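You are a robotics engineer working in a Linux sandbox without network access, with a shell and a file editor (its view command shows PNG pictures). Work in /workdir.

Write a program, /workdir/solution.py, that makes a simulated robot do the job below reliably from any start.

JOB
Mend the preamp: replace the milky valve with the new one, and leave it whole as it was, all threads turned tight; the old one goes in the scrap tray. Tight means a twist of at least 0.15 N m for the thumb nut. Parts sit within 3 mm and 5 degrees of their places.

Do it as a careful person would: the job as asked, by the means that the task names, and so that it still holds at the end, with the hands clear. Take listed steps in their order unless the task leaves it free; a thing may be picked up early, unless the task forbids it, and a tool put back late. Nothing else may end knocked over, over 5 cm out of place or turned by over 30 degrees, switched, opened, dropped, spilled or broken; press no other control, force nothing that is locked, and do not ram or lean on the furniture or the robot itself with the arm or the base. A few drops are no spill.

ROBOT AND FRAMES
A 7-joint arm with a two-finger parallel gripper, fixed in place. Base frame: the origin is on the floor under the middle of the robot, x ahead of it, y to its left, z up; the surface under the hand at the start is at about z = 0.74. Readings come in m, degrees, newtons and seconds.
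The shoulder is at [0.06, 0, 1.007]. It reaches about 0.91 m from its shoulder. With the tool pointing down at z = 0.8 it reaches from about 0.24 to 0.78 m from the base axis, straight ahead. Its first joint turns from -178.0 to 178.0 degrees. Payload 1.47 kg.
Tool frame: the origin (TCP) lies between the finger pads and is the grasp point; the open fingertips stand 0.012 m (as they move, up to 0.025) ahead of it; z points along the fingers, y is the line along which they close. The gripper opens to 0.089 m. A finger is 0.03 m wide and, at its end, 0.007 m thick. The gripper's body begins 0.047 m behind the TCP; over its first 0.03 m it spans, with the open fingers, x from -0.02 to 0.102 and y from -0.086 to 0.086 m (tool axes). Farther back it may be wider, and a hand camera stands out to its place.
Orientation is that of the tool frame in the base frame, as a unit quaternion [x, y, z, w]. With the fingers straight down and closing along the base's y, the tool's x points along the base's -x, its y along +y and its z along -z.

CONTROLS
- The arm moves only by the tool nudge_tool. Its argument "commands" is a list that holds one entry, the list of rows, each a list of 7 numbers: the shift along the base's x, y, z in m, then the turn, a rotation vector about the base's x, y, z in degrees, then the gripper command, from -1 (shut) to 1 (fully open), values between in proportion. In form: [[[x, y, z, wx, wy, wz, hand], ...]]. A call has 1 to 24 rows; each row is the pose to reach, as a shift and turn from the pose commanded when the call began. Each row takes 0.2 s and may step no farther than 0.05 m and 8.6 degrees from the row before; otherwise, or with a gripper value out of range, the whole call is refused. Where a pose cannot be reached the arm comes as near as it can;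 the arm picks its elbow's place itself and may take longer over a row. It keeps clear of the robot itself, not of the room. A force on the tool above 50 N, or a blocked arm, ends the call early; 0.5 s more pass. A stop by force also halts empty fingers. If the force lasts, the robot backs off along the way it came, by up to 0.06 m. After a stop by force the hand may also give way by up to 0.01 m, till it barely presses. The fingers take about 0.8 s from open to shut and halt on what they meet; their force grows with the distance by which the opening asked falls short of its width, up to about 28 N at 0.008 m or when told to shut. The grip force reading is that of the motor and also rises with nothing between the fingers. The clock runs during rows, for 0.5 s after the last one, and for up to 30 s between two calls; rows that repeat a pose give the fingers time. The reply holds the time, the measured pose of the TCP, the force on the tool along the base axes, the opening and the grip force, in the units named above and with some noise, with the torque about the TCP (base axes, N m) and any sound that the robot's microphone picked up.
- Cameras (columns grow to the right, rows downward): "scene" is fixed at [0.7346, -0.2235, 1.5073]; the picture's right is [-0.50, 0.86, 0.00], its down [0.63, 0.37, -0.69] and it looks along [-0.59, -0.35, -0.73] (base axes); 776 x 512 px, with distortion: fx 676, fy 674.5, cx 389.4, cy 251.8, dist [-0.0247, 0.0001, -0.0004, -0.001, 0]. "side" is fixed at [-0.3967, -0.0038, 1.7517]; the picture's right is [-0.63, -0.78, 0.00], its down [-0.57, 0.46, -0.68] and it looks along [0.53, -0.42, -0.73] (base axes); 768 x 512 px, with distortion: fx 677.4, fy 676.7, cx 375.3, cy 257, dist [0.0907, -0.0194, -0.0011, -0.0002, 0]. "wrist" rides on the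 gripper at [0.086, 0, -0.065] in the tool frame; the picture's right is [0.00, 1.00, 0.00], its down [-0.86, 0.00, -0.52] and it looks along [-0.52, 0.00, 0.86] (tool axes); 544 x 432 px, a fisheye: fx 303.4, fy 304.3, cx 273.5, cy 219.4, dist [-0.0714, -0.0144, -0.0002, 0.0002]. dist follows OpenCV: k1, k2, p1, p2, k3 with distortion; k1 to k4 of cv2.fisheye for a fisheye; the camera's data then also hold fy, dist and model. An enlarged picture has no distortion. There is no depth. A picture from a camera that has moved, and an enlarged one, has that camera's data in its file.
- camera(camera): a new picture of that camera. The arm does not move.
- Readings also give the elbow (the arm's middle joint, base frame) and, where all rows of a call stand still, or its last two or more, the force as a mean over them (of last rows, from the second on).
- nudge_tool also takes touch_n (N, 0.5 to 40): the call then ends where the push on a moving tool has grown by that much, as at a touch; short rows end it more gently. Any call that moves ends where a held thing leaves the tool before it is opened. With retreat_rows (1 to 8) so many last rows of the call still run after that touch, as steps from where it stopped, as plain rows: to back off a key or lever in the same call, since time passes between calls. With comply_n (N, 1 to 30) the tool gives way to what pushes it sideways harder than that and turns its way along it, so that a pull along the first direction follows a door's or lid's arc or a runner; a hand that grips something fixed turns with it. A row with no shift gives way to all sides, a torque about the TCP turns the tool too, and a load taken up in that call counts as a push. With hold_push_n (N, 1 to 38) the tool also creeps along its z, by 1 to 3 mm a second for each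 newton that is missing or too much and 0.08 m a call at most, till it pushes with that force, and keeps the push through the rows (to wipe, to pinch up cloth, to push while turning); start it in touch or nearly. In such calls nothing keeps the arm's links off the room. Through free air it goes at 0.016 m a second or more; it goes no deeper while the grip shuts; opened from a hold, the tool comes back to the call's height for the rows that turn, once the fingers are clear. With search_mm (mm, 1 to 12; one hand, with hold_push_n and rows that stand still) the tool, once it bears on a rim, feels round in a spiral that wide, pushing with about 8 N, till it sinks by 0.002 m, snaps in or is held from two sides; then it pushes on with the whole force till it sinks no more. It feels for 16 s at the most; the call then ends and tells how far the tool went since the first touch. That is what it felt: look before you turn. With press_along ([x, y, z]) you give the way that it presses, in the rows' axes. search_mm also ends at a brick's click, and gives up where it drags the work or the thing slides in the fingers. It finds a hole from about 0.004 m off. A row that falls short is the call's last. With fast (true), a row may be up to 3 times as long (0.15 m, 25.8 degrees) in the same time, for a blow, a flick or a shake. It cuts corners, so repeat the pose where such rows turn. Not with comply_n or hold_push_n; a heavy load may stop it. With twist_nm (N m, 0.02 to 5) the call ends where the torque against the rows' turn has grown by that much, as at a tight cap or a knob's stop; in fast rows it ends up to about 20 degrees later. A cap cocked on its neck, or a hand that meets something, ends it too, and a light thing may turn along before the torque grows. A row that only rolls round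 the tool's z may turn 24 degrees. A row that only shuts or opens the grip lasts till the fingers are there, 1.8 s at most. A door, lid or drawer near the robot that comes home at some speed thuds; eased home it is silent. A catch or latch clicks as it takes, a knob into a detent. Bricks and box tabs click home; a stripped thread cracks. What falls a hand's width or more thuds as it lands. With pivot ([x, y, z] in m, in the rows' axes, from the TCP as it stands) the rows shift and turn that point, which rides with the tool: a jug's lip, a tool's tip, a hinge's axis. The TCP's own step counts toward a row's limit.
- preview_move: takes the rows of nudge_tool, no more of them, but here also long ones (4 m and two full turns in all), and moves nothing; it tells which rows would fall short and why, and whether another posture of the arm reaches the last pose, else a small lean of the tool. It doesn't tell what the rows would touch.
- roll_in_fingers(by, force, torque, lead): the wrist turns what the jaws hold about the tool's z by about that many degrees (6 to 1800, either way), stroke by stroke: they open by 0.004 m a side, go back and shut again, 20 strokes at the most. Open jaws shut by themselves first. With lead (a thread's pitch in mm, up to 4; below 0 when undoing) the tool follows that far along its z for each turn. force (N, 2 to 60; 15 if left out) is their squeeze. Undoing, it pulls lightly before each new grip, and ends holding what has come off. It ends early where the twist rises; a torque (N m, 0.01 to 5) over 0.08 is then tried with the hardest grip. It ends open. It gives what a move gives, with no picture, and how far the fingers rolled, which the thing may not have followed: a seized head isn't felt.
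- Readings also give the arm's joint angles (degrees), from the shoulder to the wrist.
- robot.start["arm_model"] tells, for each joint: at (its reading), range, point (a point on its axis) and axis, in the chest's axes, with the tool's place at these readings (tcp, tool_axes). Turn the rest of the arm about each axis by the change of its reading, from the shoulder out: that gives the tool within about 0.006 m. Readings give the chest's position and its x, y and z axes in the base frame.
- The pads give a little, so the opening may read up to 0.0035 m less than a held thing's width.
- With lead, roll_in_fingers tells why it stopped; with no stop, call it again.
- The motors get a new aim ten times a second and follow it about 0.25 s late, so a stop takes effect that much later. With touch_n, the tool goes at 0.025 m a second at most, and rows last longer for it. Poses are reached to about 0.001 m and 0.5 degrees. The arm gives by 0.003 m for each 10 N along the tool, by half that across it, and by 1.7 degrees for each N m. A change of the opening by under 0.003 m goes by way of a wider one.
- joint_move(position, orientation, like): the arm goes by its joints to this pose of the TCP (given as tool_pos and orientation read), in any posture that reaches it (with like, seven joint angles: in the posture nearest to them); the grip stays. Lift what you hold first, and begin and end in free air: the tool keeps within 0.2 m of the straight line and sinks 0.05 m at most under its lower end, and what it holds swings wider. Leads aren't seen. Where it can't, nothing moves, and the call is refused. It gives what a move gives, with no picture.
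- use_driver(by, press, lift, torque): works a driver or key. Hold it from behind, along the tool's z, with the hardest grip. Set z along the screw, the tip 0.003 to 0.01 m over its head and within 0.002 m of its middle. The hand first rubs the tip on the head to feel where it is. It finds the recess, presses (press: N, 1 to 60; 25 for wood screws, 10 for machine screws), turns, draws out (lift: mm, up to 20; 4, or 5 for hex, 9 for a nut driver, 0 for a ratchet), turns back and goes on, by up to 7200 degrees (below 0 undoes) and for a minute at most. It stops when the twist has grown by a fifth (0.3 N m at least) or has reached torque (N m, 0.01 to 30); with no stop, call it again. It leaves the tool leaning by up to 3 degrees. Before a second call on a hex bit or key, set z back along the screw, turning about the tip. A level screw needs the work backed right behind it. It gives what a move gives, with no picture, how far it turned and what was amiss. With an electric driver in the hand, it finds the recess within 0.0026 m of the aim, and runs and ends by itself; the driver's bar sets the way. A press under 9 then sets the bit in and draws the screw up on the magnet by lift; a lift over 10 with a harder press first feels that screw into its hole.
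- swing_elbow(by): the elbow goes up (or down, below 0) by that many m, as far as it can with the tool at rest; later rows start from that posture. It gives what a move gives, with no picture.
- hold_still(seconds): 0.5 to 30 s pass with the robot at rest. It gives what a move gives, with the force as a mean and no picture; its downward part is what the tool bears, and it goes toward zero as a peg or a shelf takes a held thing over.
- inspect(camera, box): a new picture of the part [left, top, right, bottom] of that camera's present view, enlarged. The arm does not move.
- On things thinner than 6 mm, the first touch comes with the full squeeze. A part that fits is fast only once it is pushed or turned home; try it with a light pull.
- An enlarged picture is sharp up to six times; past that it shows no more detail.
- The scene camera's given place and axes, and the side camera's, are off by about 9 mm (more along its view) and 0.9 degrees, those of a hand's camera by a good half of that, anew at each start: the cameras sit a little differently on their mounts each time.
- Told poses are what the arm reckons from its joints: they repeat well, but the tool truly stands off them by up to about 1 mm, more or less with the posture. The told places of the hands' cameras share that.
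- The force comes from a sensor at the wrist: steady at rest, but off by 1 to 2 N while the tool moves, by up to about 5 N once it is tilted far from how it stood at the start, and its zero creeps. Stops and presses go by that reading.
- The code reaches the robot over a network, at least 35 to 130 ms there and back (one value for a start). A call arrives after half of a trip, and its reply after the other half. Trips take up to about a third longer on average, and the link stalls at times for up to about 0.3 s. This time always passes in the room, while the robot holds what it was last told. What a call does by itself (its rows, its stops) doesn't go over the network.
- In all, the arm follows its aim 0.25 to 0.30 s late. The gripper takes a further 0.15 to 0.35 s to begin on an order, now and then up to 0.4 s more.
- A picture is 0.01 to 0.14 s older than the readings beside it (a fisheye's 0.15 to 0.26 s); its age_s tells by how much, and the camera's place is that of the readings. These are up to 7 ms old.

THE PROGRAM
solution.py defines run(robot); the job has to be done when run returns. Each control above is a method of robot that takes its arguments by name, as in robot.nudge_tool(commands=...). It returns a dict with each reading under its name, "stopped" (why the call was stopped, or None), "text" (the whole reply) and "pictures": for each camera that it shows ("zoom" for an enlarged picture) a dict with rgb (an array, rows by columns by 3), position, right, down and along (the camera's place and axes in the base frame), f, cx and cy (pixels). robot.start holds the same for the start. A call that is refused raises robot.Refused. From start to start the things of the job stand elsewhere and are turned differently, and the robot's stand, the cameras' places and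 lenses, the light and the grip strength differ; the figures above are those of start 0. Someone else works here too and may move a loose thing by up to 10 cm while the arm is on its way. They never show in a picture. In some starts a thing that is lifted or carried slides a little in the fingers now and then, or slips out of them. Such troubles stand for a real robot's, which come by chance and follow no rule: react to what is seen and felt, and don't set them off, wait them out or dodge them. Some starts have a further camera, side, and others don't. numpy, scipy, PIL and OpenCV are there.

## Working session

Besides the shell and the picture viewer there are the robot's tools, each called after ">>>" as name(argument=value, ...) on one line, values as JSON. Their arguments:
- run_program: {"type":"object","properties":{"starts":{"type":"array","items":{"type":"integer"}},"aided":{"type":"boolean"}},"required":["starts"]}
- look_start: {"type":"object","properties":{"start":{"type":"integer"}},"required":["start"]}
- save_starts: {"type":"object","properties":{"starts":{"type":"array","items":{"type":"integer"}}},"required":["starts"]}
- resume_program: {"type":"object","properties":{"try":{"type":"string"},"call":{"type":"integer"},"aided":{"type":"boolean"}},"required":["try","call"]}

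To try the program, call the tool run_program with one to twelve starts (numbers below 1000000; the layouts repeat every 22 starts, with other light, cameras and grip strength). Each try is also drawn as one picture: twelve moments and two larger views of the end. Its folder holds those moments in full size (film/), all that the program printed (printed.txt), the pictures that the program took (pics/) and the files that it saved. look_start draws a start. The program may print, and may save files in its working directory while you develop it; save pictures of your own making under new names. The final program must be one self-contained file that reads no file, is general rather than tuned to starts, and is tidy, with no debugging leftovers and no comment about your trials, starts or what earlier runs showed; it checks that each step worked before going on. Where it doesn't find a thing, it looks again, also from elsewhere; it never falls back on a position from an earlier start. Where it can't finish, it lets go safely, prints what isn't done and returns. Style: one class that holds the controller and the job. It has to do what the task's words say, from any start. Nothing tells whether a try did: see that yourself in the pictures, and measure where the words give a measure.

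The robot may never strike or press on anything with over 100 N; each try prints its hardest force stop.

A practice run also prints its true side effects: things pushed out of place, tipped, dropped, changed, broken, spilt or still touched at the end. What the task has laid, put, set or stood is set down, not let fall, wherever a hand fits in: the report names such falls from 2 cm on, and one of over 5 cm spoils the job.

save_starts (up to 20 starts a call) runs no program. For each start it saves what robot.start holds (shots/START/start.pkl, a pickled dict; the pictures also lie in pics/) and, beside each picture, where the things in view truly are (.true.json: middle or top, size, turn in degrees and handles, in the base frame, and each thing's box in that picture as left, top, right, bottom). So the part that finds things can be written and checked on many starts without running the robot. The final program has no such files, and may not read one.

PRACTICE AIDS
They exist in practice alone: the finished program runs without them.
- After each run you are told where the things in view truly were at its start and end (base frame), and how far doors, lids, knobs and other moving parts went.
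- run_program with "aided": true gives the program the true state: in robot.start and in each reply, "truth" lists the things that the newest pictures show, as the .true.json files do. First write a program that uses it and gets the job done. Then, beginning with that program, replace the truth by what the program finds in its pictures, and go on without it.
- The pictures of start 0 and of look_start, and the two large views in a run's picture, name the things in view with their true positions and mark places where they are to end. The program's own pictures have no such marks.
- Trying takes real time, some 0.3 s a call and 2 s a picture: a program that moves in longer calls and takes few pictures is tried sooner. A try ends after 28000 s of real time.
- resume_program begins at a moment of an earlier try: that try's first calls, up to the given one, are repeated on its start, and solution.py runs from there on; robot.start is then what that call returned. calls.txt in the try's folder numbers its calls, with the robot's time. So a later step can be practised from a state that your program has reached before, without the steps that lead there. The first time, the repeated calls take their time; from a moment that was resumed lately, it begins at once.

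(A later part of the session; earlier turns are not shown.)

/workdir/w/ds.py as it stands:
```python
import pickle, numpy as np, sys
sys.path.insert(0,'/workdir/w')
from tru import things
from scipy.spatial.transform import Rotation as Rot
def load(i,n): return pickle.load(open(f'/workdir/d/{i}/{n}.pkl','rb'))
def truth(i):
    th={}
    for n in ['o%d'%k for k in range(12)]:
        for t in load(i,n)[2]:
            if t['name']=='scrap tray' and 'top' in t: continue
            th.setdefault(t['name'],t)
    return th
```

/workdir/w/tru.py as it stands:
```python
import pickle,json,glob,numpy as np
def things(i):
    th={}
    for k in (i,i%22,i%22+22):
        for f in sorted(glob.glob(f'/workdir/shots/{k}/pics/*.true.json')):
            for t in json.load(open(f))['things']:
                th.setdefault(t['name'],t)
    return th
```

```bash
cd /workdir && ls && ls src w && cat src/a_head.py
```

```text
d
pics
runs
shots
solution.py
src
start0
w
src:
a_head.py

w:
base.py
cal.pkl
collect.py
cs.py
dev.py
ds.py
m.png
m2.png
mont.py
pm.py
pr.sh
scenes0.png
scenes1.png
scenes2.png
scenes3.png
t1.py
t2.py
t3.py
t4.py
t5.py
t6.py
t7.py
t8.py
tru.py
v0.py
v1.py
"""Mend the preamp: swap the milky valve for the new one and close everything up again.

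Lengths are in m and angles in degrees. A pose is a pair (position, rotation matrix).
The preamp's frame lies on the floor under the middle of its guard: x runs along the
guard, y from the preamp's front to its back.
"""
import itertools

import cv2
import numpy as np
from scipy.spatial.transform import Rotation

# The robot.
SHOULDER = np.array([0.06, 0.0, 1.007])
FULL_OPENING = 0.089
FINGERTIP = 0.0247          # ahead of the TCP, with the fingers nearly shut
WRIST_REACH = 0.638         # from the shoulder to the wrist joint
ROLL_LIMIT = 163.0          # of the last joint
CRUISE = 1.16               # a height of the TCP that clears everything on the bench
FINGERS_DOWN = np.diag([-1.0, 1.0, -1.0])
UP = np.array([0.0, 0.0, 1.0])

# The parts.
BENCH = 0.74
CHASSIS_TOP = BENCH + 0.046
SOCKET_TOP = BENCH + 0.059
GUARD_TOP = BENCH + 0.144
STUD_TOP = BENCH + 0.154
STUD_X, SOCKET_X = 0.068, 0.026
GUARD_HALF, GUARD_HEIGHT = (0.08, 0.026), 0.049
NUT_RADIUS, NUT_HEIGHT, THREAD_PITCH = 0.0121, 0.016, 0.0008
VALVE_RADIUS, VALVE_LENGTH = 0.0146, 0.085
BASE_RADIUS, BASE_SPAN = 0.0156, (0.013, 0.032)     # the valve's base, from the spigot's tip
TIGHT = 0.25                # N m, with a margin over the 0.15 that is asked

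# The map of the bench: its cell size and its extent in the preamp's frame.
CELL = 0.004
MAP_LOW, MAP_HIGH = np.array([-0.48, -0.36]), np.array([0.48, 0.36])

# Channel weights that make an outline a rising edge, going from the part outward.
DARK = np.array([1.0, 1.0, 1.0]) / 3
BRASS = np.array([-0.5, -0.5, 1.0])
TEAL = np.array([1.0, -0.5, -0.5])


def turn(axis, angle):
    """Rotation matrix about 'x', 'y' or 'z'."""
    c, s = np.cos(np.radians(angle)), np.sin(np.radians(angle))
    rows = {'x': [[1, 0, 0], [0, c, -s], [0, s, c]],
            'y': [[c, 0, s], [0, 1, 0], [-s, 0, c]],
            'z': [[c, -s, 0], [s, c, 0], [0, 0, 1]]}
    return np.array(rows[axis])


def wrap(angle):
    return (angle + 180) % 360 - 180


def bearing(vector):
    return np.degrees(np.arctan2(vector[1], vector[0]))


def unit(vector):
    return vector / (np.linalg.norm(vector, axis=-1, keepdims=True) + 1e-12)


def ramp(value, zero, one):
    return np.clip((value - zero) / (one - zero), 0, 1)


def tool_down(heading, pitch=0.0):
    """The fingers down and the hand camera looking along heading; a pitch raises the camera."""
    return turn('z', heading) @ turn('y', pitch) @ FINGERS_DOWN


def heading_of(rotation):
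    return bearing(rotation[:, 1]) - 90


def compose(outer, inner):
    return outer[0] + outer[1] @ inner[0], outer[1] @ inner[1]


def invert(pose):
    return -pose[1].T @ pose[0], pose[1].T


def raised(pose, height):
    return pose[0] + height * UP, pose[1]


def upright(rotation):
    """The rotation after the smallest turn that stands its z upright."""
    axis = np.cross(rotation[:, 2], UP)
    angle = np.arctan2(np.linalg.norm(axis), rotation[2, 2])
    return Rotation.from_rotvec(unit(axis) * angle).as_matrix() @ rotation


def lean(rotation):
    """How far the z of a rotation is from upright."""
    return np.degrees(np.arccos(np.clip(rotation[2, 2], -1, 1)))


def arm_posture(positions, rotations):
    """With the elbow up: the wrist's distance from the shoulder, its bend, and the last joint's angle."""
    along = rotations[..., 2]
    flange = positions - 0.247 * along - SHOULDER
    outward = unit(flange * [1, 1, 0])
    offset = outward
    for _ in range(3):
        wrist = flange - 0.076 * offset
        distance = np.linalg.norm(wrist, axis=-1)
        slope = np.arcsin(wrist[..., 2] / distance) - np.arccos(
            np.clip((distance ** 2 + 0.351 ** 2 - 0.297 ** 2) / (2 * 0.351 * distance), -1, 1))
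        forearm = np.cos(slope)[..., None] * outward + np.sin(slope)[..., None] * UP
        cosine = (forearm * along).sum(-1)
        offset = unit(forearm - cosine[..., None] * along)
    bend = np.degrees(np.arccos(np.clip(cosine, -1, 1))) * np.sign((offset * (outward + UP * 0.5)).sum(-1))
    roll = np.degrees(np.arctan2(-(offset * rotations[..., 1]).sum(-1), (offset * rotations[..., 0]).sum(-1)))
    return distance, bend, roll


def within_reach(pose):
    """The pose, drawn toward the shoulder as far as the arm's length asks for."""
    position, rotation = pose
    inward = unit((SHOULDER - position) * [1, 1, 0])
    for _ in range(4):
        position = position + inward * max(0.0, arm_posture(position, rotation)[0] - WRIST_REACH)
    return position, rotation


def box_points(low, high, spacing):
    """Points on the faces of a box."""
    ticks = [np.linspace(a, b, max(2, int(np.ceil((b - a) / spacing)) + 1)) for a, b in zip(low, high)]
    points = np.array(list(itertools.product(*ticks)))
    return points[(np.isclose(points, low) | np.isclose(points, high)).any(1)]


def hand_points(opening):
    """Points on the hand and the wrist, in the tool frame."""
    inner = opening / 2
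    tip = FINGERTIP - 0.0127 * ramp(opening, 0.04, FULL_OPENING) ** 2
    finger = np.vstack([box_points((-0.015, inner, tip - 0.015), (0.015, inner + 0.008, tip), 0.008),
                        box_points((-0.015, inner, tip - 0.036), (0.015, inner + 0.015, tip - 0.015), 0.011),
                        box_points((-0.018, inner, -0.047), (0.018, inner + 0.04, tip - 0.036), 0.014)])
    return np.vstack([finger, finger * [1, -1, 1],
                      box_points((-0.02, -0.06, -0.077), (0.102, 0.06, -0.047), 0.015),
                      box_points((-0.045, -0.065, -0.15), (0.102, 0.065, -0.077), 0.025),
                      box_points((-0.06, -0.06, -0.29), (0.06, 0.06, -0.15), 0.04)])


def project(view, points, mount=None):
    """Pixels of base-frame points; mount is a further shift and turn of the camera."""
    local = (np.asarray(points) - view['position']) @ view['axes']
    if mount is not None:
        local = (local - mount[:3]) @ Rotation.from_rotvec(mount[3:]).as_matrix()
    x, y, z = local[..., 0], local[..., 1], local[..., 2]
    k = view.get('dist', np.zeros(4))
    if view.get('model') == 'fisheye':
        radius = np.hypot(x, y) + 1e-12
        angle = np.arctan2(radius, z)
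        scale = np.where(angle < 1.2, angle * np.polyval([*k[3::-1], 1], angle ** 2), 9) / radius
    else:
        z = np.maximum(z, 1e-6)
        scale = np.polyval([k[1], k[0], 1], np.minimum((x * x + y * y) / (z * z), 1)) / z
    return np.stack([view['cx'] + view['f'] * x * scale,
                     view['cy'] + view.get('fy', view['f']) * y * scale], -1)


def sample(image, pixels):
    """Image values at an array of pixels; NaN outside the image."""
    grid = np.clip(pixels.reshape(-1, pixels.shape[-2], 2), -9, 9999).astype(np.float32)
    values = cv2.remap(image, grid, None, cv2.INTER_LINEAR, borderValue=(np.nan,) * 4)
    return values.reshape(pixels.shape[:-1] + image.shape[2:])


def colour_maps(rgb, bench=None):
    """Soft maps of the materials in a picture, judged against the colour of the bench.

    Returns the maps and the bench's two log colour ratios, which are found unless given.
    """
    logs = np.log(cv2.GaussianBlur(rgb.astype(np.float32), (0, 0), 0.9) + 4)
    red, blue, light = logs[..., 0] - logs[..., 1], logs[..., 2] - logs[..., 1], logs.mean(2)
    bright = light >= np.percentile(light, 50)
    if bench is None:
        woody = bright & (red > 0.05) & (red < -0.85 * blue) & (blue < -0.2) & (blue > -0.9)
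        bench = np.median([red[woody], blue[woody]], 1) if woody.any() else np.array([0.2, -0.4])
    red, blue = red - float(bench[0]), blue - float(bench[1])
    tint = ramp(np.abs(red + 0.4 * blue), 0.085, 0.05) * ramp(blue, 0.15, 0.08) * ramp(blue, -0.32, -0.22)
    lit = bright & (tint > 0.5)
    light = light - float(np.median(light[lit] if lit.any() else light[bright]))
    teal = ramp(red, -0.19, -0.25) * ramp(light, -2.2, -1.7) * ramp(blue, 0.55, 0.45)
    maps = {'wood': tint * ramp(light, -1.0, -0.7),
            'brass': ramp(blue, -0.25, -0.45) * ramp(red, 0.45, 0.3),
            'red': ramp(red, 0.35, 0.55),
            'teal': teal,
            'dark': ramp(light, -0.6, -1.1) * ramp(red, 0.3, 0.15) * ramp(blue, -0.35, -0.2) * (1 - teal),
            'white': ramp(blue, 0.12, 0.2) * ramp(light, -0.75, -0.4) * ramp(np.abs(red + 0.12), 0.12, 0.08),
            'light': light}
    return maps, bench


def plane(centre, yaw, low, high, cell, z):
    """A level grid of base-frame points; columns run along the turned x, rows along y."""
    x, y = np.meshgrid(np.arange(low[0], high[0] + 1e-9, cell), np.arange(low[1], high[1] + 1e-9, cell))
    return np.dstack([x, y, 0 * x]) @ turn('z', yaw).T + [centre[0], centre[1], z]


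def seen(views, material, points):
    """For each view, how much the points look like a material; NaN where they are not in sight."""
    return np.stack([sample(view[material], project(view, points)) for view in views])


def agreed(values, share):
    """The value that lies a share of the way up among the views that see a point."""
    count = np.isfinite(values).sum(0)
    rank = (share * np.maximum(count - 1, 0) + 0.5).astype(int)
    return np.nan_to_num(np.take_along_axis(np.sort(values, 0), rank[None], 0)[0])


def patch(cell, yaw, half, centre=(0, 0), rounding=0.0, rim=0.0):
    """An averaging kernel over a turned, rounded rectangle, or over a rim of that width round it."""
    reach = int(np.hypot(abs(centre[0]) + half[0], abs(centre[1]) + half[1]) / cell + rim / cell) + 2
    local = plane((0, 0), -yaw, [-reach * cell] * 2, [reach * cell] * 2, cell, 0)[..., :2]
    beyond = np.abs(local - centre) - half + rounding
    distance = np.linalg.norm(np.maximum(beyond, 0), axis=2) + np.minimum(beyond.max(2), 0) - rounding
    kernel = ramp(distance, rim + cell / 2, rim - cell / 2)
    if rim:
        kernel = kernel - ramp(distance, cell / 2, -cell / 2)
    return (kernel / kernel.sum()).astype(np.float32)


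def average(image, kernel):
    return cv2.filter2D(image.astype(np.float32), -1, kernel, borderType=cv2.BORDER_CONSTANT)


def peaks(score, count, apart):
    """The rows and columns of the highest peaks of a score map, some cells apart."""
    score = score.astype(np.float32)
    found = []
    for _ in range(count):
        row, column = np.unravel_index(np.argmax(score), score.shape)
        found.append((row, column))
        cv2.circle(score, (int(column), int(row)), int(apart), -9.0, -1)
    return found


def arc(centre, radius, weights, count=16, span=(0, 360)):
    """Outline points of a level circle, a row each: point, tangent, outward way, channel weights."""
    angles = np.radians(span[0] + (span[1] - span[0]) * (np.arange(count) + 0.5) / count)
    outward = np.stack([np.cos(angles), np.sin(angles), 0 * angles], 1)
    return np.hstack([centre + radius * outward, np.cross(UP, outward), outward, np.tile(weights, (count, 1))])


def rectangle(centre, half, weights, counts):
    """Outline points of a level rectangle, with so many on each side along x and along y."""
    rows = []
    for along, side in itertools.product((0, 1), (-1, 1)):
        tangent, outward = np.eye(3)[along], side * np.eye(3)[1 - along]
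        for share in (np.arange(counts[along]) + 0.5) / counts[along] * 1.8 - 0.9:
            point = centre + share * half[along] * tangent + half[1 - along] * outward
            rows.append([*point, *tangent, *outward, *weights])
    return np.array(rows)


def placed(outline, position, rotation):
    """An outline moved from its part's frame into the base frame."""
    vectors = outline[:, :9].reshape(-1, 3) @ rotation.T
    return np.hstack([vectors.reshape(-1, 9) + [*position, *[0] * 6], outline[:, 9:]])


def nut_outline(eye, bore=True):
    """A nut's top face, which is its origin, for a camera at eye: the far rim and the bore."""
    away = bearing(-eye)
    rim = arc(np.zeros(3), NUT_RADIUS, BRASS, 16, (away - 70, away + 70))
    return np.vstack([rim, arc(np.zeros(3), 0.0026, DARK, 24)]) if bore else rim


def guard_outline(eye):
    """The guard's top plate, whose middle is its origin: its rim and its slots."""
    slots = [rectangle(np.array([x, 0, 0]), (0.0019, 0.0169), DARK, (1, 2)) for x in np.linspace(-0.045, 0.045, 10)]
    return np.vstack([rectangle(np.zeros(3), np.subtract(GUARD_HALF, 0.0002), DARK, (16, 6)), *slots])


def chassis_outline(eye):
    """Those upper edges of the chassis that stand out against the bench, in the preamp's frame."""
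    outline = rectangle(np.array([0, 0.02375, CHASSIS_TOP - 0.003]), (0.094, 0.05905), TEAL, (24, 16))
    outline = outline[((eye - outline[:, :3]) * outline[:, 6:9]).sum(1) < -0.004]
    for low, high in (((-0.083, -0.029, GUARD_TOP - GUARD_HEIGHT), (0.083, 0.029, GUARD_TOP + NUT_HEIGHT)),
                      ((-0.077, 0.04, CHASSIS_TOP), (-0.013, 0.078, CHASSIS_TOP + 0.049)),
                      ((0.035, 0.047, CHASSIS_TOP), (0.065, 0.078, CHASSIS_TOP + 0.043))):
        crossings = (np.array([low, high]) - eye)[:, None] / (outline[:, :3] - eye)
        outline = outline[crossings.min(0).max(1) > crossings.max(0).min(1)]
    return outline


def preamp_outline(eye, details=True):
    """The closed preamp in its own frame; without details, only edges that have no close neighbours."""
    guard = guard_outline(eye) if details else rectangle(np.zeros(3), GUARD_HALF, DARK, (16, 6))
    parts = [chassis_outline(eye), placed(guard, GUARD_TOP * UP, np.eye(3))]
    for side in (-1, 1):
        top = np.array([side * STUD_X, 0, GUARD_TOP + NUT_HEIGHT])
        parts.append(placed(nut_outline(eye - top, details), top, np.eye(3)))
    return np.vstack(parts)


def socket_outline(eye):
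    """A socket's top face, which is its origin: its rim and its eight pin holes."""
    away = bearing(-eye)
    pins = [arc(turn('z', angle) @ [0.00873, 0, 0], 0.0014, DARK, 6) for angle in np.arange(22.5, 360, 45)]
    return np.vstack([arc(np.zeros(3), 0.018, -DARK, 24, (away - 80, away + 80)), *pins])


def valve_outline(eye, glass=True):
    """A valve's outline for a camera at eye; its origin is the spigot's tip, its z points to the dome."""
    facing = bearing(eye)
    flank = np.degrees(np.arccos(min(1.0, BASE_RADIUS / (np.hypot(*eye[:2]) + 1e-9))))
    spread = min(flank - 5, 65) if eye[2] > BASE_SPAN[0] else 65
    rim = arc(BASE_SPAN[0] * UP, BASE_RADIUS - 0.0003, DARK, 20,
              np.array([-spread, spread]) + facing + (0 if eye[2] > BASE_SPAN[0] else 180))
    rim[:, 6:9] = 0.2 * rim[:, 6:9] * np.sign(eye[2] - BASE_SPAN[0]) - UP
    parts = [rim]
    lines = [(BASE_RADIUS, np.linspace(0.015, 0.030, 8))] + glass * [(VALVE_RADIUS, np.linspace(0.04, 0.07, 6))]
    for (radius, heights), side in itertools.product(lines, (-1, 1)):
        outward = turn('z', facing + side * flank)[:, 0]
        parts += [[[*(radius * outward + height * UP), *UP, *outward, *DARK]] for height in heights]
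    if glass:
        centre = (VALVE_LENGTH - VALVE_RADIUS) * UP
        sight = unit(eye - centre)
        across = unit(np.cross(UP, sight))
        frame = np.stack([np.cross(sight, across), -across, sight], 1)
        parts.append(placed(arc(np.zeros(3), VALVE_RADIUS, DARK, 20, (-80, 80)), centre, frame))
    return np.vstack(parts)


def find_edges(view, outline, reach, mount):
    """Looks across each outline point for its edge: pixels, normals in m a pixel, and weights."""
    points = outline[:, :3]
    pixels, ahead, outside = (project(view, points + 1e-4 * step, mount)
                              for step in (0, outline[:, 3:6], outline[:, 6:9]))
    normals = unit((ahead - pixels)[:, ::-1] * [1, -1])
    normals *= np.sign((normals * (outside - pixels)).sum(1))[:, None]
    scale = view['f'] / np.linalg.norm(points - view['position'], axis=1)
    half = int(np.ceil(max(2.0, reach * np.median(scale)) * 2))
    steps = 0.5 * np.arange(-half - 1, half + 2)
    colours = sample(view['balanced'], pixels[:, None] + steps[:, None] * normals[:, None])
    profile = (colours * outline[:, None, 9:]).sum(2)
    slope, steps = np.nan_to_num(profile[:, 2:] - profile[:, :-2]), steps[1:-1]
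    rows = np.arange(len(points))
    best = np.argmax(slope * np.exp(-0.5 * (steps / steps[-1]) ** 2), 1)
    inside = (best > 0) & (best < len(steps) - 1)
    for _ in range(3):
        best = np.clip(best, 1, len(steps) - 2)
        before, here, after = (slope[rows, best + k] for k in (-1, 0, 1))
        offset = steps[best] + 0.25 * np.clip((before - after) / np.minimum(before - 2 * here + after, -1e-6), -2, 2)
        best = best + np.argmax([before, here, after], 0) - 1
    weights = inside * ramp(here, 0.8, 3.0)
    weights[np.isnan(profile[:, half + 1])] = np.nan
    return pixels + offset[:, None] * normals, normals / scale[:, None], weights


def fit_outline(views, outline, pose, spread, reaches, calibrate=False):
    """Fits a part's outline to the edges in some views.

    spread gives the expected errors of the pose: shifts along and turns about the part's axes.
    Returns the pose, the share of the outline that lies on edges and, if asked, the camera's mount.
    """
    scales = np.array([*spread[:3], *np.radians(spread[3:])] + calibrate * ([0.01] * 3 + [0.015] * 3))

    def unpack(state):
        change = state * scales
        rotation = pose[1] @ Rotation.from_rotvec(change[3:6]).as_matrix()
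        return pose[0] + pose[1] @ change[:3], rotation, change[6:] if calibrate else None

    def misses(state):
        position, rotation, mount = unpack(state)
        return np.concatenate([
            ((project(view, shape[:, :3] @ rotation.T + position, mount) - pixels) * normals).sum(1)
            for view, shape, pixels, normals, _ in matches])

    state = np.zeros(len(scales))
    for reach in reaches:
        position, rotation, mount = unpack(state)
        shapes = [(view, outline((view['position'] - position) @ rotation)) for view in views]
        matches = [(view, shape, *find_edges(view, placed(shape, position, rotation), reach, mount))
                   for view, shape in shapes if len(shape)]
        if not matches:
            return pose, 0.0, mount
        weights = np.concatenate([match[4] for match in matches])
        noise = max(reach / 4, 0.0002)
        for _ in range(3):
            miss = misses(state)
            slopes = np.stack([(misses(state + step) - miss) / 1e-3 for step in 1e-3 * np.eye(len(state))], 1)
            trust = np.nan_to_num(weights) / (noise ** 2 + miss ** 2) / 4
            state = state - np.linalg.solve(slopes.T @ (slopes * trust[:, None]) + np.eye(len(state)),
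                                            slopes.T @ (trust * miss) + state)
    in_sight = np.isfinite(weights)
    on_edge = np.nan_to_num(weights) * (np.abs(misses(state)) < 0.7 * reaches[-1])
    position, rotation, mount = unpack(state)
    return (position, rotation), on_edge.sum() / max(in_sight.sum(), len(weights) / 3), mount
```

```bash
cd /workdir && cat w/dev.py w/base.py w/t6.py w/t7.py
```

```text
import sys,pickle,numpy as np,cv2
sys.path.insert(0,'/workdir/w'); sys.path.insert(0,'/workdir/src')
from ds import *; from pm import mont
from a_head import *
np.set_printoptions(suppress=True,linewidth=200,precision=4)
FING=np.zeros((432,544),bool); FING[280:]=True; FING[280:400,175:370]=False
def mk(p,mount=None,bench=None,mask=True):
    v=dict(p); ax=np.stack([p['right'],p['down'],p['along']],1)
    if mount is not None: v['position']=p['position']+ax@mount[:3]; ax=ax@Rotation.from_rotvec(mount[3:]).as_matrix()
    v['axes']=ax; m,b=colour_maps(p['rgb'],bench); v.update(m); v['bench']=b
    v['balanced']=cv2.GaussianBlur(p['rgb'].astype(np.float32),(0,0),0.7)/np.exp([b[0],0,b[1]]).astype(np.float32)
    if p.get('model')=='fisheye' and mask:
        yy,xx=np.mgrid[:432,:544]; bad=FING|(np.hypot(xx-p['cx'],yy-p['cy'])>268)
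        for k in m: v[k][bad]=np.nan
    return v
import numpy as np, cv2, pickle
from scipy.spatial.transform import Rotation as Rot

def rz(d): return Rot.from_euler('z', d, degrees=True).as_matrix()
def ry(d): return Rot.from_euler('y', d, degrees=True).as_matrix()
def rx(d): return Rot.from_euler('x', d, degrees=True).as_matrix()
DOWN = np.diag([-1., 1., -1.])
def down(yaw, pitch=0): return rz(yaw) @ ry(pitch) @ DOWN
CAM = np.array([0.086, 0, -0.065]); CAMDIR = np.array([-0.5175, 0, 0.8557])
def wrap(a): return (a + 180) % 360 - 180
def grip(w): return float(np.clip(2 * w / 0.089 - 1, -1, 1))
SKIP = ('chest', 'elbow', 'joints allow')
class A:
    def __init__(s, robot, g=1.0):
        s.r = robot; s.last = robot.start if 'tool_pos' in robot.start else robot.hold_still(seconds=0.5); s.g = g; s.n = 0
        s.take(robot.start); s.sync()
    def sync(s): s.cp, s.cR = s.p, s.R
    def take(s, o, show=''):
        if 'tool_pos' in o: s.last = o
        if 'truth' in o: s.truth = o['truth']
        if show:
            R = s.R; h = np.degrees(np.arctan2(-R[1, 0], -R[0, 0]))
            print(show, f'h={h:.1f} z=({R[0,2]:.3f},{R[1,2]:.3f})', ' | '.join(l for l in o['text'].split('\n') if not l.startswith(SKIP + ('orient',))), '| STOP ' + str(o['stopped']) if o['stopped'] else '')
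        return o
    def tr(s, *names):
        s.take(s.r.camera(camera='wrist'))
        for t in s.truth:
            if any(n == t['name'] for n in names): print('    TRUE', t['name'], t.get('centre'), t.get('yaw'), t.get('tilt'), t.get('foot_top_z'))
    @property
    def p(s): return np.array(s.last['tool_pos'])
    @property
    def R(s): return Rot.from_quat(s.last['orientation']).as_matrix()
    def go(s, p=None, R=None, g=None, step=0.045, astep=8.0, hold=0, show='', **kw):
        p = s.cp if p is None else np.array(p, float); R = s.cR if R is None else R
        if g is not None: s.g = g
        while True:
            d = p - s.cp; w = Rot.from_matrix(R @ s.cR.T).as_rotvec(degrees=True)
            n = max(1, int(np.ceil(max(np.linalg.norm(d)/step, np.linalg.norm(w)/astep))))
            rows = [[*(d*k/n), *(w*k/n), s.g] for k in range(1, n+1)]
            rows += [rows[-1]]*hold
            rows = rows[:24]
            o = s.take(s.r.nudge_tool(commands=[[list(map(float, r)) for r in rows]], **kw), show)
            s.cp = s.cp + rows[-1][:3]; s.cR = Rot.from_rotvec(rows[-1][3:6], degrees=True).as_matrix() @ s.cR
            if o['stopped'] or 'out of reach' in o['text'] or 'hold_push_n' in kw: s.sync(); return o
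            if n <= 24: return o
    def up(s, dz, **kw): return s.go(s.cp + [0, 0, dz], **kw)
    def jm(s, p, h, pitch=0, show=''):
        az = np.degrees(np.arctan2(p[1], p[0] - 0.06))
        R = down(h, pitch)
        o = s.take(s.r.joint_move(position=list(map(float, p)), orientation=list(map(float, Rot.from_matrix(R).as_quat())), like=[float(az), 0, 0, 100, 0, 90, float(wrap(180 + az - h))]), show)
        s.cp, s.cR = np.array(p, float), R
    def roll(s, **kw):
        o = s.take(s.r.roll_in_fingers(**kw), 'roll ' + str(kw)); s.sync(); return o
    def snap(s, name, cam='wrist', box=None):
        o = s.r.camera(camera=cam) if box is None else s.r.inspect(camera=cam, box=[int(b) for b in box])
        pic = o['pictures'][cam if box is None else 'zoom']
        cv2.imwrite(name + '.png', pic['rgb'][:, :, ::-1])
        pickle.dump((pic, {k: v for k, v in o.items() if k != 'pictures'}), open(name + '.pkl', 'wb'))
        return pic
    def zoom(s, name, cam, X, half):
        pic = s.r.camera(camera=cam)['pictures'][cam]
        d = np.array(X) - pic['position']; x, y, z = d @ pic['right'], d @ pic['down'], d @ pic['along']
        k = np.arctan2(np.hypot(x, y), z) / np.hypot(x, y) if cam == 'wrist' else 1 / z
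        u, v = pic['cx'] + pic['f'] * x * k, pic['cy'] + pic['f'] * y * k
        return s.snap(name, cam, [max(0, u - half), max(0, v - half), u + half, v + half])
    def spin(s, deg, dz=0, show='', per=23.5, **kw):
        n = int(np.ceil(abs(deg) / per))
        rows = [[0, 0, dz * k / n, 0, 0, deg * k / n, s.g] for k in range(1, n + 1)]
        o = s.take(s.r.nudge_tool(commands=[[list(map(float, r)) for r in rows]], **kw), show)
        s.cp = s.cp + [0, 0, dz]; s.cR = rz(deg) @ s.cR
        if o['stopped'] or 'out of reach' in o['text']: s.sync()
        return o
    @property
    def j7(s): return s.last['joint angles'][6]
    @property
    def h(s): return np.degrees(np.arctan2(-s.cR[1, 0], -s.cR[0, 0]))
    def rows(s, rows, show='', **kw):
        """rows: list of (dz, deg, g)"""
        rr = [[0, 0, float(z), 0, 0, float(d), float(g)] for z, d, g in rows]
        o = s.take(s.r.nudge_tool(commands=[rr], **kw), show)
        s.cp = s.cp + [0, 0, rows[-1][0]]; s.cR = rz(rows[-1][1]) @ s.cR; s.g = rows[-1][2]
        if o['stopped'] or 'out of reach' in o['text']: s.sync()
        return o

SH = np.array([0.06, 0.0])
def azim(p): return np.degrees(np.arctan2(p[1], p[0] - 0.06))
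def polar(a, p, h, pitch=0, g=None, hold=1, show='', z_first=False):
    """travel on an arc with the wrist roll kept inside its range"""
    p = np.array(p, float); p0 = a.cp.copy(); R0 = a.cR
    if g is not None: a.g = g
    f0, f1 = azim(p0), azim(p); r0, r1 = np.linalg.norm(p0[:2] - SH), np.linalg.norm(p[:2] - SH)
    h0 = np.degrees(np.arctan2(R0[1, 1], R0[0, 1])) - 90
    j0, j1 = wrap(180 + f0 - h0), wrap(180 + f1 - h)
    dh = (f1 - f0) - (j1 - j0)
    T0 = Rot.from_matrix(down(h0).T @ R0).as_rotvec(); T1 = Rot.from_matrix(down(h).T @ down(h, pitch)).as_rotvec()
    n = int(np.ceil(max(1, (abs(np.radians(f1 - f0)) * max(r0, r1) + abs(r1 - r0) + abs(p[2] - p0[2])) / 0.045, (abs(dh) + np.degrees(np.linalg.norm(T1 - T0))) / 8.2)))
    poses = []
    for k in range(1, n + 1):
        t = k / n; f = np.radians(f0 + t * (f1 - f0)); r = r0 + t * (r1 - r0)
        poses.append((np.array([0.06 + r * np.cos(f), r * np.sin(f), p0[2] + t * (p[2] - p0[2])]), down(h0 + t * dh) @ Rot.from_rotvec(T0 + t * (T1 - T0)).as_matrix()))
    poses += [poses[-1]] * hold
    while poses:
        part, poses = poses[:20], poses[20:]
        rows = [[*(q - a.cp), *Rot.from_matrix(R @ a.cR.T).as_rotvec(degrees=True), a.g] for q, R in part]
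        o = a.take(a.r.nudge_tool(commands=[[list(map(float, r)) for r in rows]]), show)
        a.cp, a.cR = part[-1]
        if o['stopped'] or 'out of reach' in o['text']:
            print('PROBLEM', o['stopped'], [l for l in o['text'].split('\n') if 'reach' in l]); a.sync(); return o
    return o
def clip(p, lo=0.30, hi=0.56):
    p = np.array(p, float); d = p[:2] - SH; r = np.linalg.norm(d); p[:2] = SH + d / r * np.clip(r, lo, hi); return p
def safe_h(p, h, lim=160):
    j = np.clip(wrap(180 + azim(p) - h), -lim, lim); return 180 + azim(p) - j
def pix(pic, X):
    d = np.array(X) - pic['position']; x, y, z = d @ pic['right'], d @ pic['down'], d @ pic['along']
    t = np.arctan2(np.hypot(x, y), z); k = t * (1 - 0.0714 * t * t - 0.0144 * t ** 4) / np.hypot(x, y)
    return pic['cx'] + pic['f'] * x * k, pic['cy'] + pic['f'] * y * k
from dev import *
import time
def coarse(views,centre,half=0.6):
    c=0.006; lo,hi=[-half]*2,[half]*2
    g=lambda m,z: np.nan_to_num(np.nanmean(seen(views,m,plane(centre,0,lo,hi,c,z)),0))
    teal=g('teal',CHASSIS_TOP); dark=g('dark',GUARD_TOP); brass=g('brass',GUARD_TOP+NUT_HEIGHT); wood=g('wood',BENCH)
    best=(-9,)
    for yaw in range(0,360,6):
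        n=[average(brass,patch(c,yaw,(.016,.016),(s*STUD_X,0),.016)) for s in(-1,1)]
        t=average(teal,patch(c,yaw,(.095,.06),(0,.024))); d=average(dark,patch(c,yaw,(.05,.022)))
        s=(np.minimum(*n)+.02)*(t+.02)*(d+.02)
        r,k=np.unravel_index(np.argmax(s),s.shape)
        if s[r,k]>best[0]: best=(s[r,k],np.array(centre[:2])+lo+c*np.array([k,r]),yaw,n[0][r,k],n[1][r,k],t[r,k],d[r,k])
    return best
import warnings; warnings.simplefilter('ignore')
for i in range(40):
    s=pickle.load(open(f'shots/{i}/start.pkl','rb')); g=truth(i%22)['valve guard']; o=f'{i} '
    for cams in (['scene'],['side'],['wrist']):
        b=coarse([mk(s['pictures'][k]) for k in cams],s['tool_pos'])
        e=np.linalg.norm(b[1]-g['centre'][:2]); o+=f"| {b[0]:.3f} {e*1e3:4.0f} {wrap(b[2]-g['yaw']):4.0f} "
    print(o,end='\n' if i%2 else '     ')
from dev import *
import time,warnings; warnings.simplefilter('ignore')
cal=pickle.load(open('w/cal.pkl','rb'))
def whole(eye,fine=True):
    g=guard_outline(eye) if fine else rectangle(np.zeros(3),GUARD_HALF,DARK,(16,6))
    parts=[placed(g,GUARD_TOP*UP,np.eye(3)),chassis_outline(eye)]
    for s in(-1,1):
        c=np.array([s*STUD_X,0,GUARD_TOP+NUT_HEIGHT]); parts.append(placed(nut_outline(eye-c)[(0 if fine else 24):],c,np.eye(3)))
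    return np.vstack(parts)
def remount(V,m):
    for v in V: v['position']=v['position']+v['axes']@m[:3]; v['axes']=v['axes']@Rotation.from_rotvec(m[3:]).as_matrix()
def carve(V,G,yaw):
    top=np.full(plane(G,yaw,MAP_LOW,MAP_HIGH,CELL,0).shape[:2],BENCH,np.float32)
    for z in np.r_[np.arange(0.744,0.80,0.008),np.arange(0.80,1.03,0.015)]:
        w=np.nan_to_num(seen(V,'wood',plane(G,yaw,MAP_LOW,MAP_HIGH,CELL,z)))
        top[(w>0.7).sum(0)<1]=z+0.008
    return top
if __name__=='__main__':
  ims=[];nm=[];rng=np.random.default_rng(0)
  for i in range(22):
    g=truth(i)['valve guard']; G=np.array([*g['centre'][:2],0]); yaw=g['yaw']
    V=[mk(load(i,f'o{k}')[0]) for k in (0,1,2,5,6,7,8,9)]
    t=time.time()
    pose=(G+[*rng.normal(0,.004,2),0],turn('z',yaw+rng.normal(0,2)))
    pose,q0,m=fit_outline(V,lambda e:whole(e,False),pose,[.01,.01,1e-6,1e-4,1e-4,3],[.016,.01,.006,.004],True); remount(V,m)
    pose,q,m2=fit_outline(V,whole,pose,[.01,.01,1e-6,1e-4,1e-4,3],[.003,.002,.0015],True); remount(V,m2)
    d=m+m2-cal[i][6:]
    print(i,((pose[0]-G)*1e3).round(1),round(wrap(bearing(pose[1][:,0])-yaw),2),round(q0,2),round(q,2),(d[:3]*1e3).round(1),np.degrees(d[3:]).round(2),round(time.time()-t,1))
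    if i in (10,17,11):
        for W in (V,V+[mk(load(i,f'o{k}')[0],m+m2) for k in (3,4,10,11)]):
            for v in W: v['wood']=cv2.erode(np.nan_to_num(v['wood']),np.ones((3,3)))
            top=carve(W,G,yaw); im=cv2.applyColorMap(np.clip((top-BENCH)/0.29*255,0,255).astype(np.uint8),cv2.COLORMAP_TURBO)[::-1,:,::-1]
            ims.append(np.ascontiguousarray(im)); nm.append(f'{i} {len(W)}')
  mont('w/m.png',ims[::2]+ims[1::2],nm[::2]+nm[1::2],3,640)
```

```bash
cd /workdir && cat w/ds.py w/pm.py w/t8.py; ls runs; ls d/1 | head -80; cat start0/pics/000_wrist.json; cat shots/1/pics/*scene.true.json | head -c 3500
```

```text
import pickle, numpy as np, sys
sys.path.insert(0,'/workdir/w')
from tru import things
from scipy.spatial.transform import Rotation as Rot
def load(i,n): return pickle.load(open(f'/workdir/d/{i}/{n}.pkl','rb'))
def truth(i):
    th={}
    for n in ['o%d'%k for k in range(12)]:
        for t in load(i,n)[2]:
            if t['name']=='scrap tray' and 'top' in t: continue
            th.setdefault(t['name'],t)
    return th
import sys,pickle,numpy as np
from PIL import Image, ImageDraw
def mont(out, ims, names, cols=3, w=None):
    ims=[Image.fromarray(i) for i in ims]
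    if w: ims=[i.resize((w,int(i.height*w/i.width)),Image.LANCZOS) for i in ims]
    W=max(i.width for i in ims);H=max(i.height for i in ims)
    m=Image.new('RGB',(W*min(cols,len(ims)),H*((len(ims)+cols-1)//cols)))
    for k,i in enumerate(ims):
        m.paste(i,((k%cols)*W,(k//cols)*H)); ImageDraw.Draw(m).text(((k%cols)*W+3,(k//cols)*H+3),names[k],fill=(255,255,0))
    m.save(out); print(m.size)
if __name__=='__main__':
    fs=sys.argv[4:]
    mont(sys.argv[1],[pickle.load(open(f,'rb'))[0]['rgb'] for f in fs],['/'.join(f.split('/')[-2:]) for f in fs],int(sys.argv[2]),int(sys.argv[3]) or None)
from dev import *
import glob
err=[]
for i in range(0,22,3):
    for n in ['o0','o2','o4','o7','o11','c0','c3','v0','v2']:
        p,r,t=load(i,n); R=Rotation.from_quat(r['orientation']).as_matrix(); d,b,ro=arm_posture(np.array(r['tool_pos']),R); j=r['joint angles']
        err.append([d,b,j[5],ro,j[6],j[2],j[3]])
err=np.array(err); print(err[::7].round(2)); print(np.abs(err[:,1]-err[:,2]).max(),np.abs(wrap(err[:,3]-err[:,4])).max()); print(len(hand_points(0.03)))
p,r,t=load(0,'o1'); R=Rotation.from_quat(r['orientation']).as_matrix(); print(R.T@(p['position']-r['tool_pos']), R.T@np.stack([p['right'],p['down'],p['along']],1))
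003_start0
004_start0
005_start0
006_start0
007_start0
008_start0
009_start0
009_start1
009_start10
009_start11
009_start2
009_start3
009_start4
009_start5
009_start6
009_start7
009_start8
009_start9
010_start12
010_start13
010_start14
010_start15
010_start16
010_start17
010_start18
010_start19
010_start20
010_start21
011_start0
011_start11
011_start14
011_start16
011_start19
011_start21
c0.pkl
c0z.pkl
c1.pkl
c1z.pkl
c2.pkl
c2z.pkl
c3.pkl
c3z.pkl
c4.pkl
c4z.pkl
c5.pkl
c5z.pkl
c6.pkl
c6z.pkl
c7.pkl
c7z.pkl
calls.txt
film
film.png
o0.pkl
o1.pkl
o10.pkl
o11.pkl
o2.pkl
o3.pkl
o4.pkl
o5.pkl
o6.pkl
o7.pkl
o8.pkl
o9.pkl
pics
printed.txt
solution.py
v0.pkl
v0z.pkl
v1.pkl
v1z.pkl
v2.pkl
v2z.pkl
{"position": [0.2517, -0.3013, 1.2184], "right": [-0.0011, 1.0, -0.0003], "down": [0.8557, 0.0011, 0.5175], "along": [0.5175, 0.0003, -0.8557], "f": 303.4, "cx": 273.5, "cy": 219.4, "fy": 304.3, "dist": [-0.0714, -0.0144, -0.0002, 0.0002], "model": "fisheye", "age_s": 0.212}{"time_s": 0.0, "things": [{"name": "valve guard", "centre": [0.566, -0.291, 0.859], "size": [0.16, 0.052, 0.049], "yaw": -135.0, "tilt": 0, "foot_top_z": [0.835, 0.884], "box": [332, 267, 450, 336]}, {"name": "thumb nut", "centre": [0.614, -0.243, 0.892], "size": [0.025, 0.024, 0.016], "yaw": -135.0, "tilt": 0, "foot_top_z": [0.884, 0.9], "box": [342, 277, 362, 293]}, {"name": "thumb nut", "centre": [0.518, -0.339, 0.892], "size": [0.025, 0.024, 0.016], "yaw": -135.0, "tilt": 0, "foot_top_z": [0.884, 0.9], "box": [422, 258, 440, 273]}, {"name": "valve", "centre": [0.585, -0.272, 0.828], "size": [0.032, 0.031, 0.085], "yaw": -135.0, "tilt": 0, "foot_top_z": [0.786, 0.871], "box": [367, 299, 391, 351]}, {"name": "new valve", "centre": [0.43, -0.33, 0.755], "size": [0.032, 0.031, 0.085], "yaw": 158.0, "tilt": 92, "foot_top_z":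 [0.735, 0.776], "box": [479, 343, 506, 377]}, {"name": "milky valve", "centre": [0.548, -0.309, 0.828], "size": [0.032, 0.031, 0.085], "yaw": -135.0, "tilt": 0, "foot_top_z": [0.786, 0.871], "box": [397, 291, 420, 340]}, {"name": "scrap tray", "top": [0.716, -0.174, 0.744], "size": [0.076, 0.116], "yaw": -162.0}, {"name": "pop shield", "centre": [0.357, -0.541, 0.869], "size": [0.016, 0.084, 0.243], "yaw": -85.0, "tilt": 0, "foot_top_z": [0.748, 0.991], "box": [504, 176, 555, 308]}, {"name": "valve holder", "centre": [0.431, -0.234, 0.751], "size": [0.056, 0.056, 0.022], "yaw": -112.0, "tilt": 0, "foot_top_z": [0.74, 0.762], "box": [469, 375, 526, 419]}, {"name": "preamp gain knob", "centre": [0.491, -0.306, 0.764], "handles": [[0.49, -0.305, 0.764]], "moves": "turns", "axis": [0.71, -0.71, 0.0], "pivot": [0.496, -0.311, 0.764], "now": -140.0, "shut_open": [-140.0, 140.0], "box": [442, 353, 456, 368]}, {"name": "valve preamp", "centre": [0.583, -0.308, 0.817], "size": [0.19, 0.12, 0.154], "yaw": -135.0, "tilt": 0, "foot_top_z": [0.74, 0.894], "box": [303, 287, 460, 410]}, {"name": "stand stem", "centre": [0.272, -0.499, 0.78], "size": [0.028, 0.028, 0.081], "yaw": -135.0, "tilt": 0, "foot_top_z": [0.74, 0.821], "box": [571, 283, 589, 332]}, {"name": "shield holder", "centre": [0.357, -0.541, 0.752], "size": [0.048, 0.048, 0.024], "yaw": -85.0, "tilt": 0, "foot_top_z": [0.74, 0.764], "box": [509, 302, 543, 324]}]}
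```

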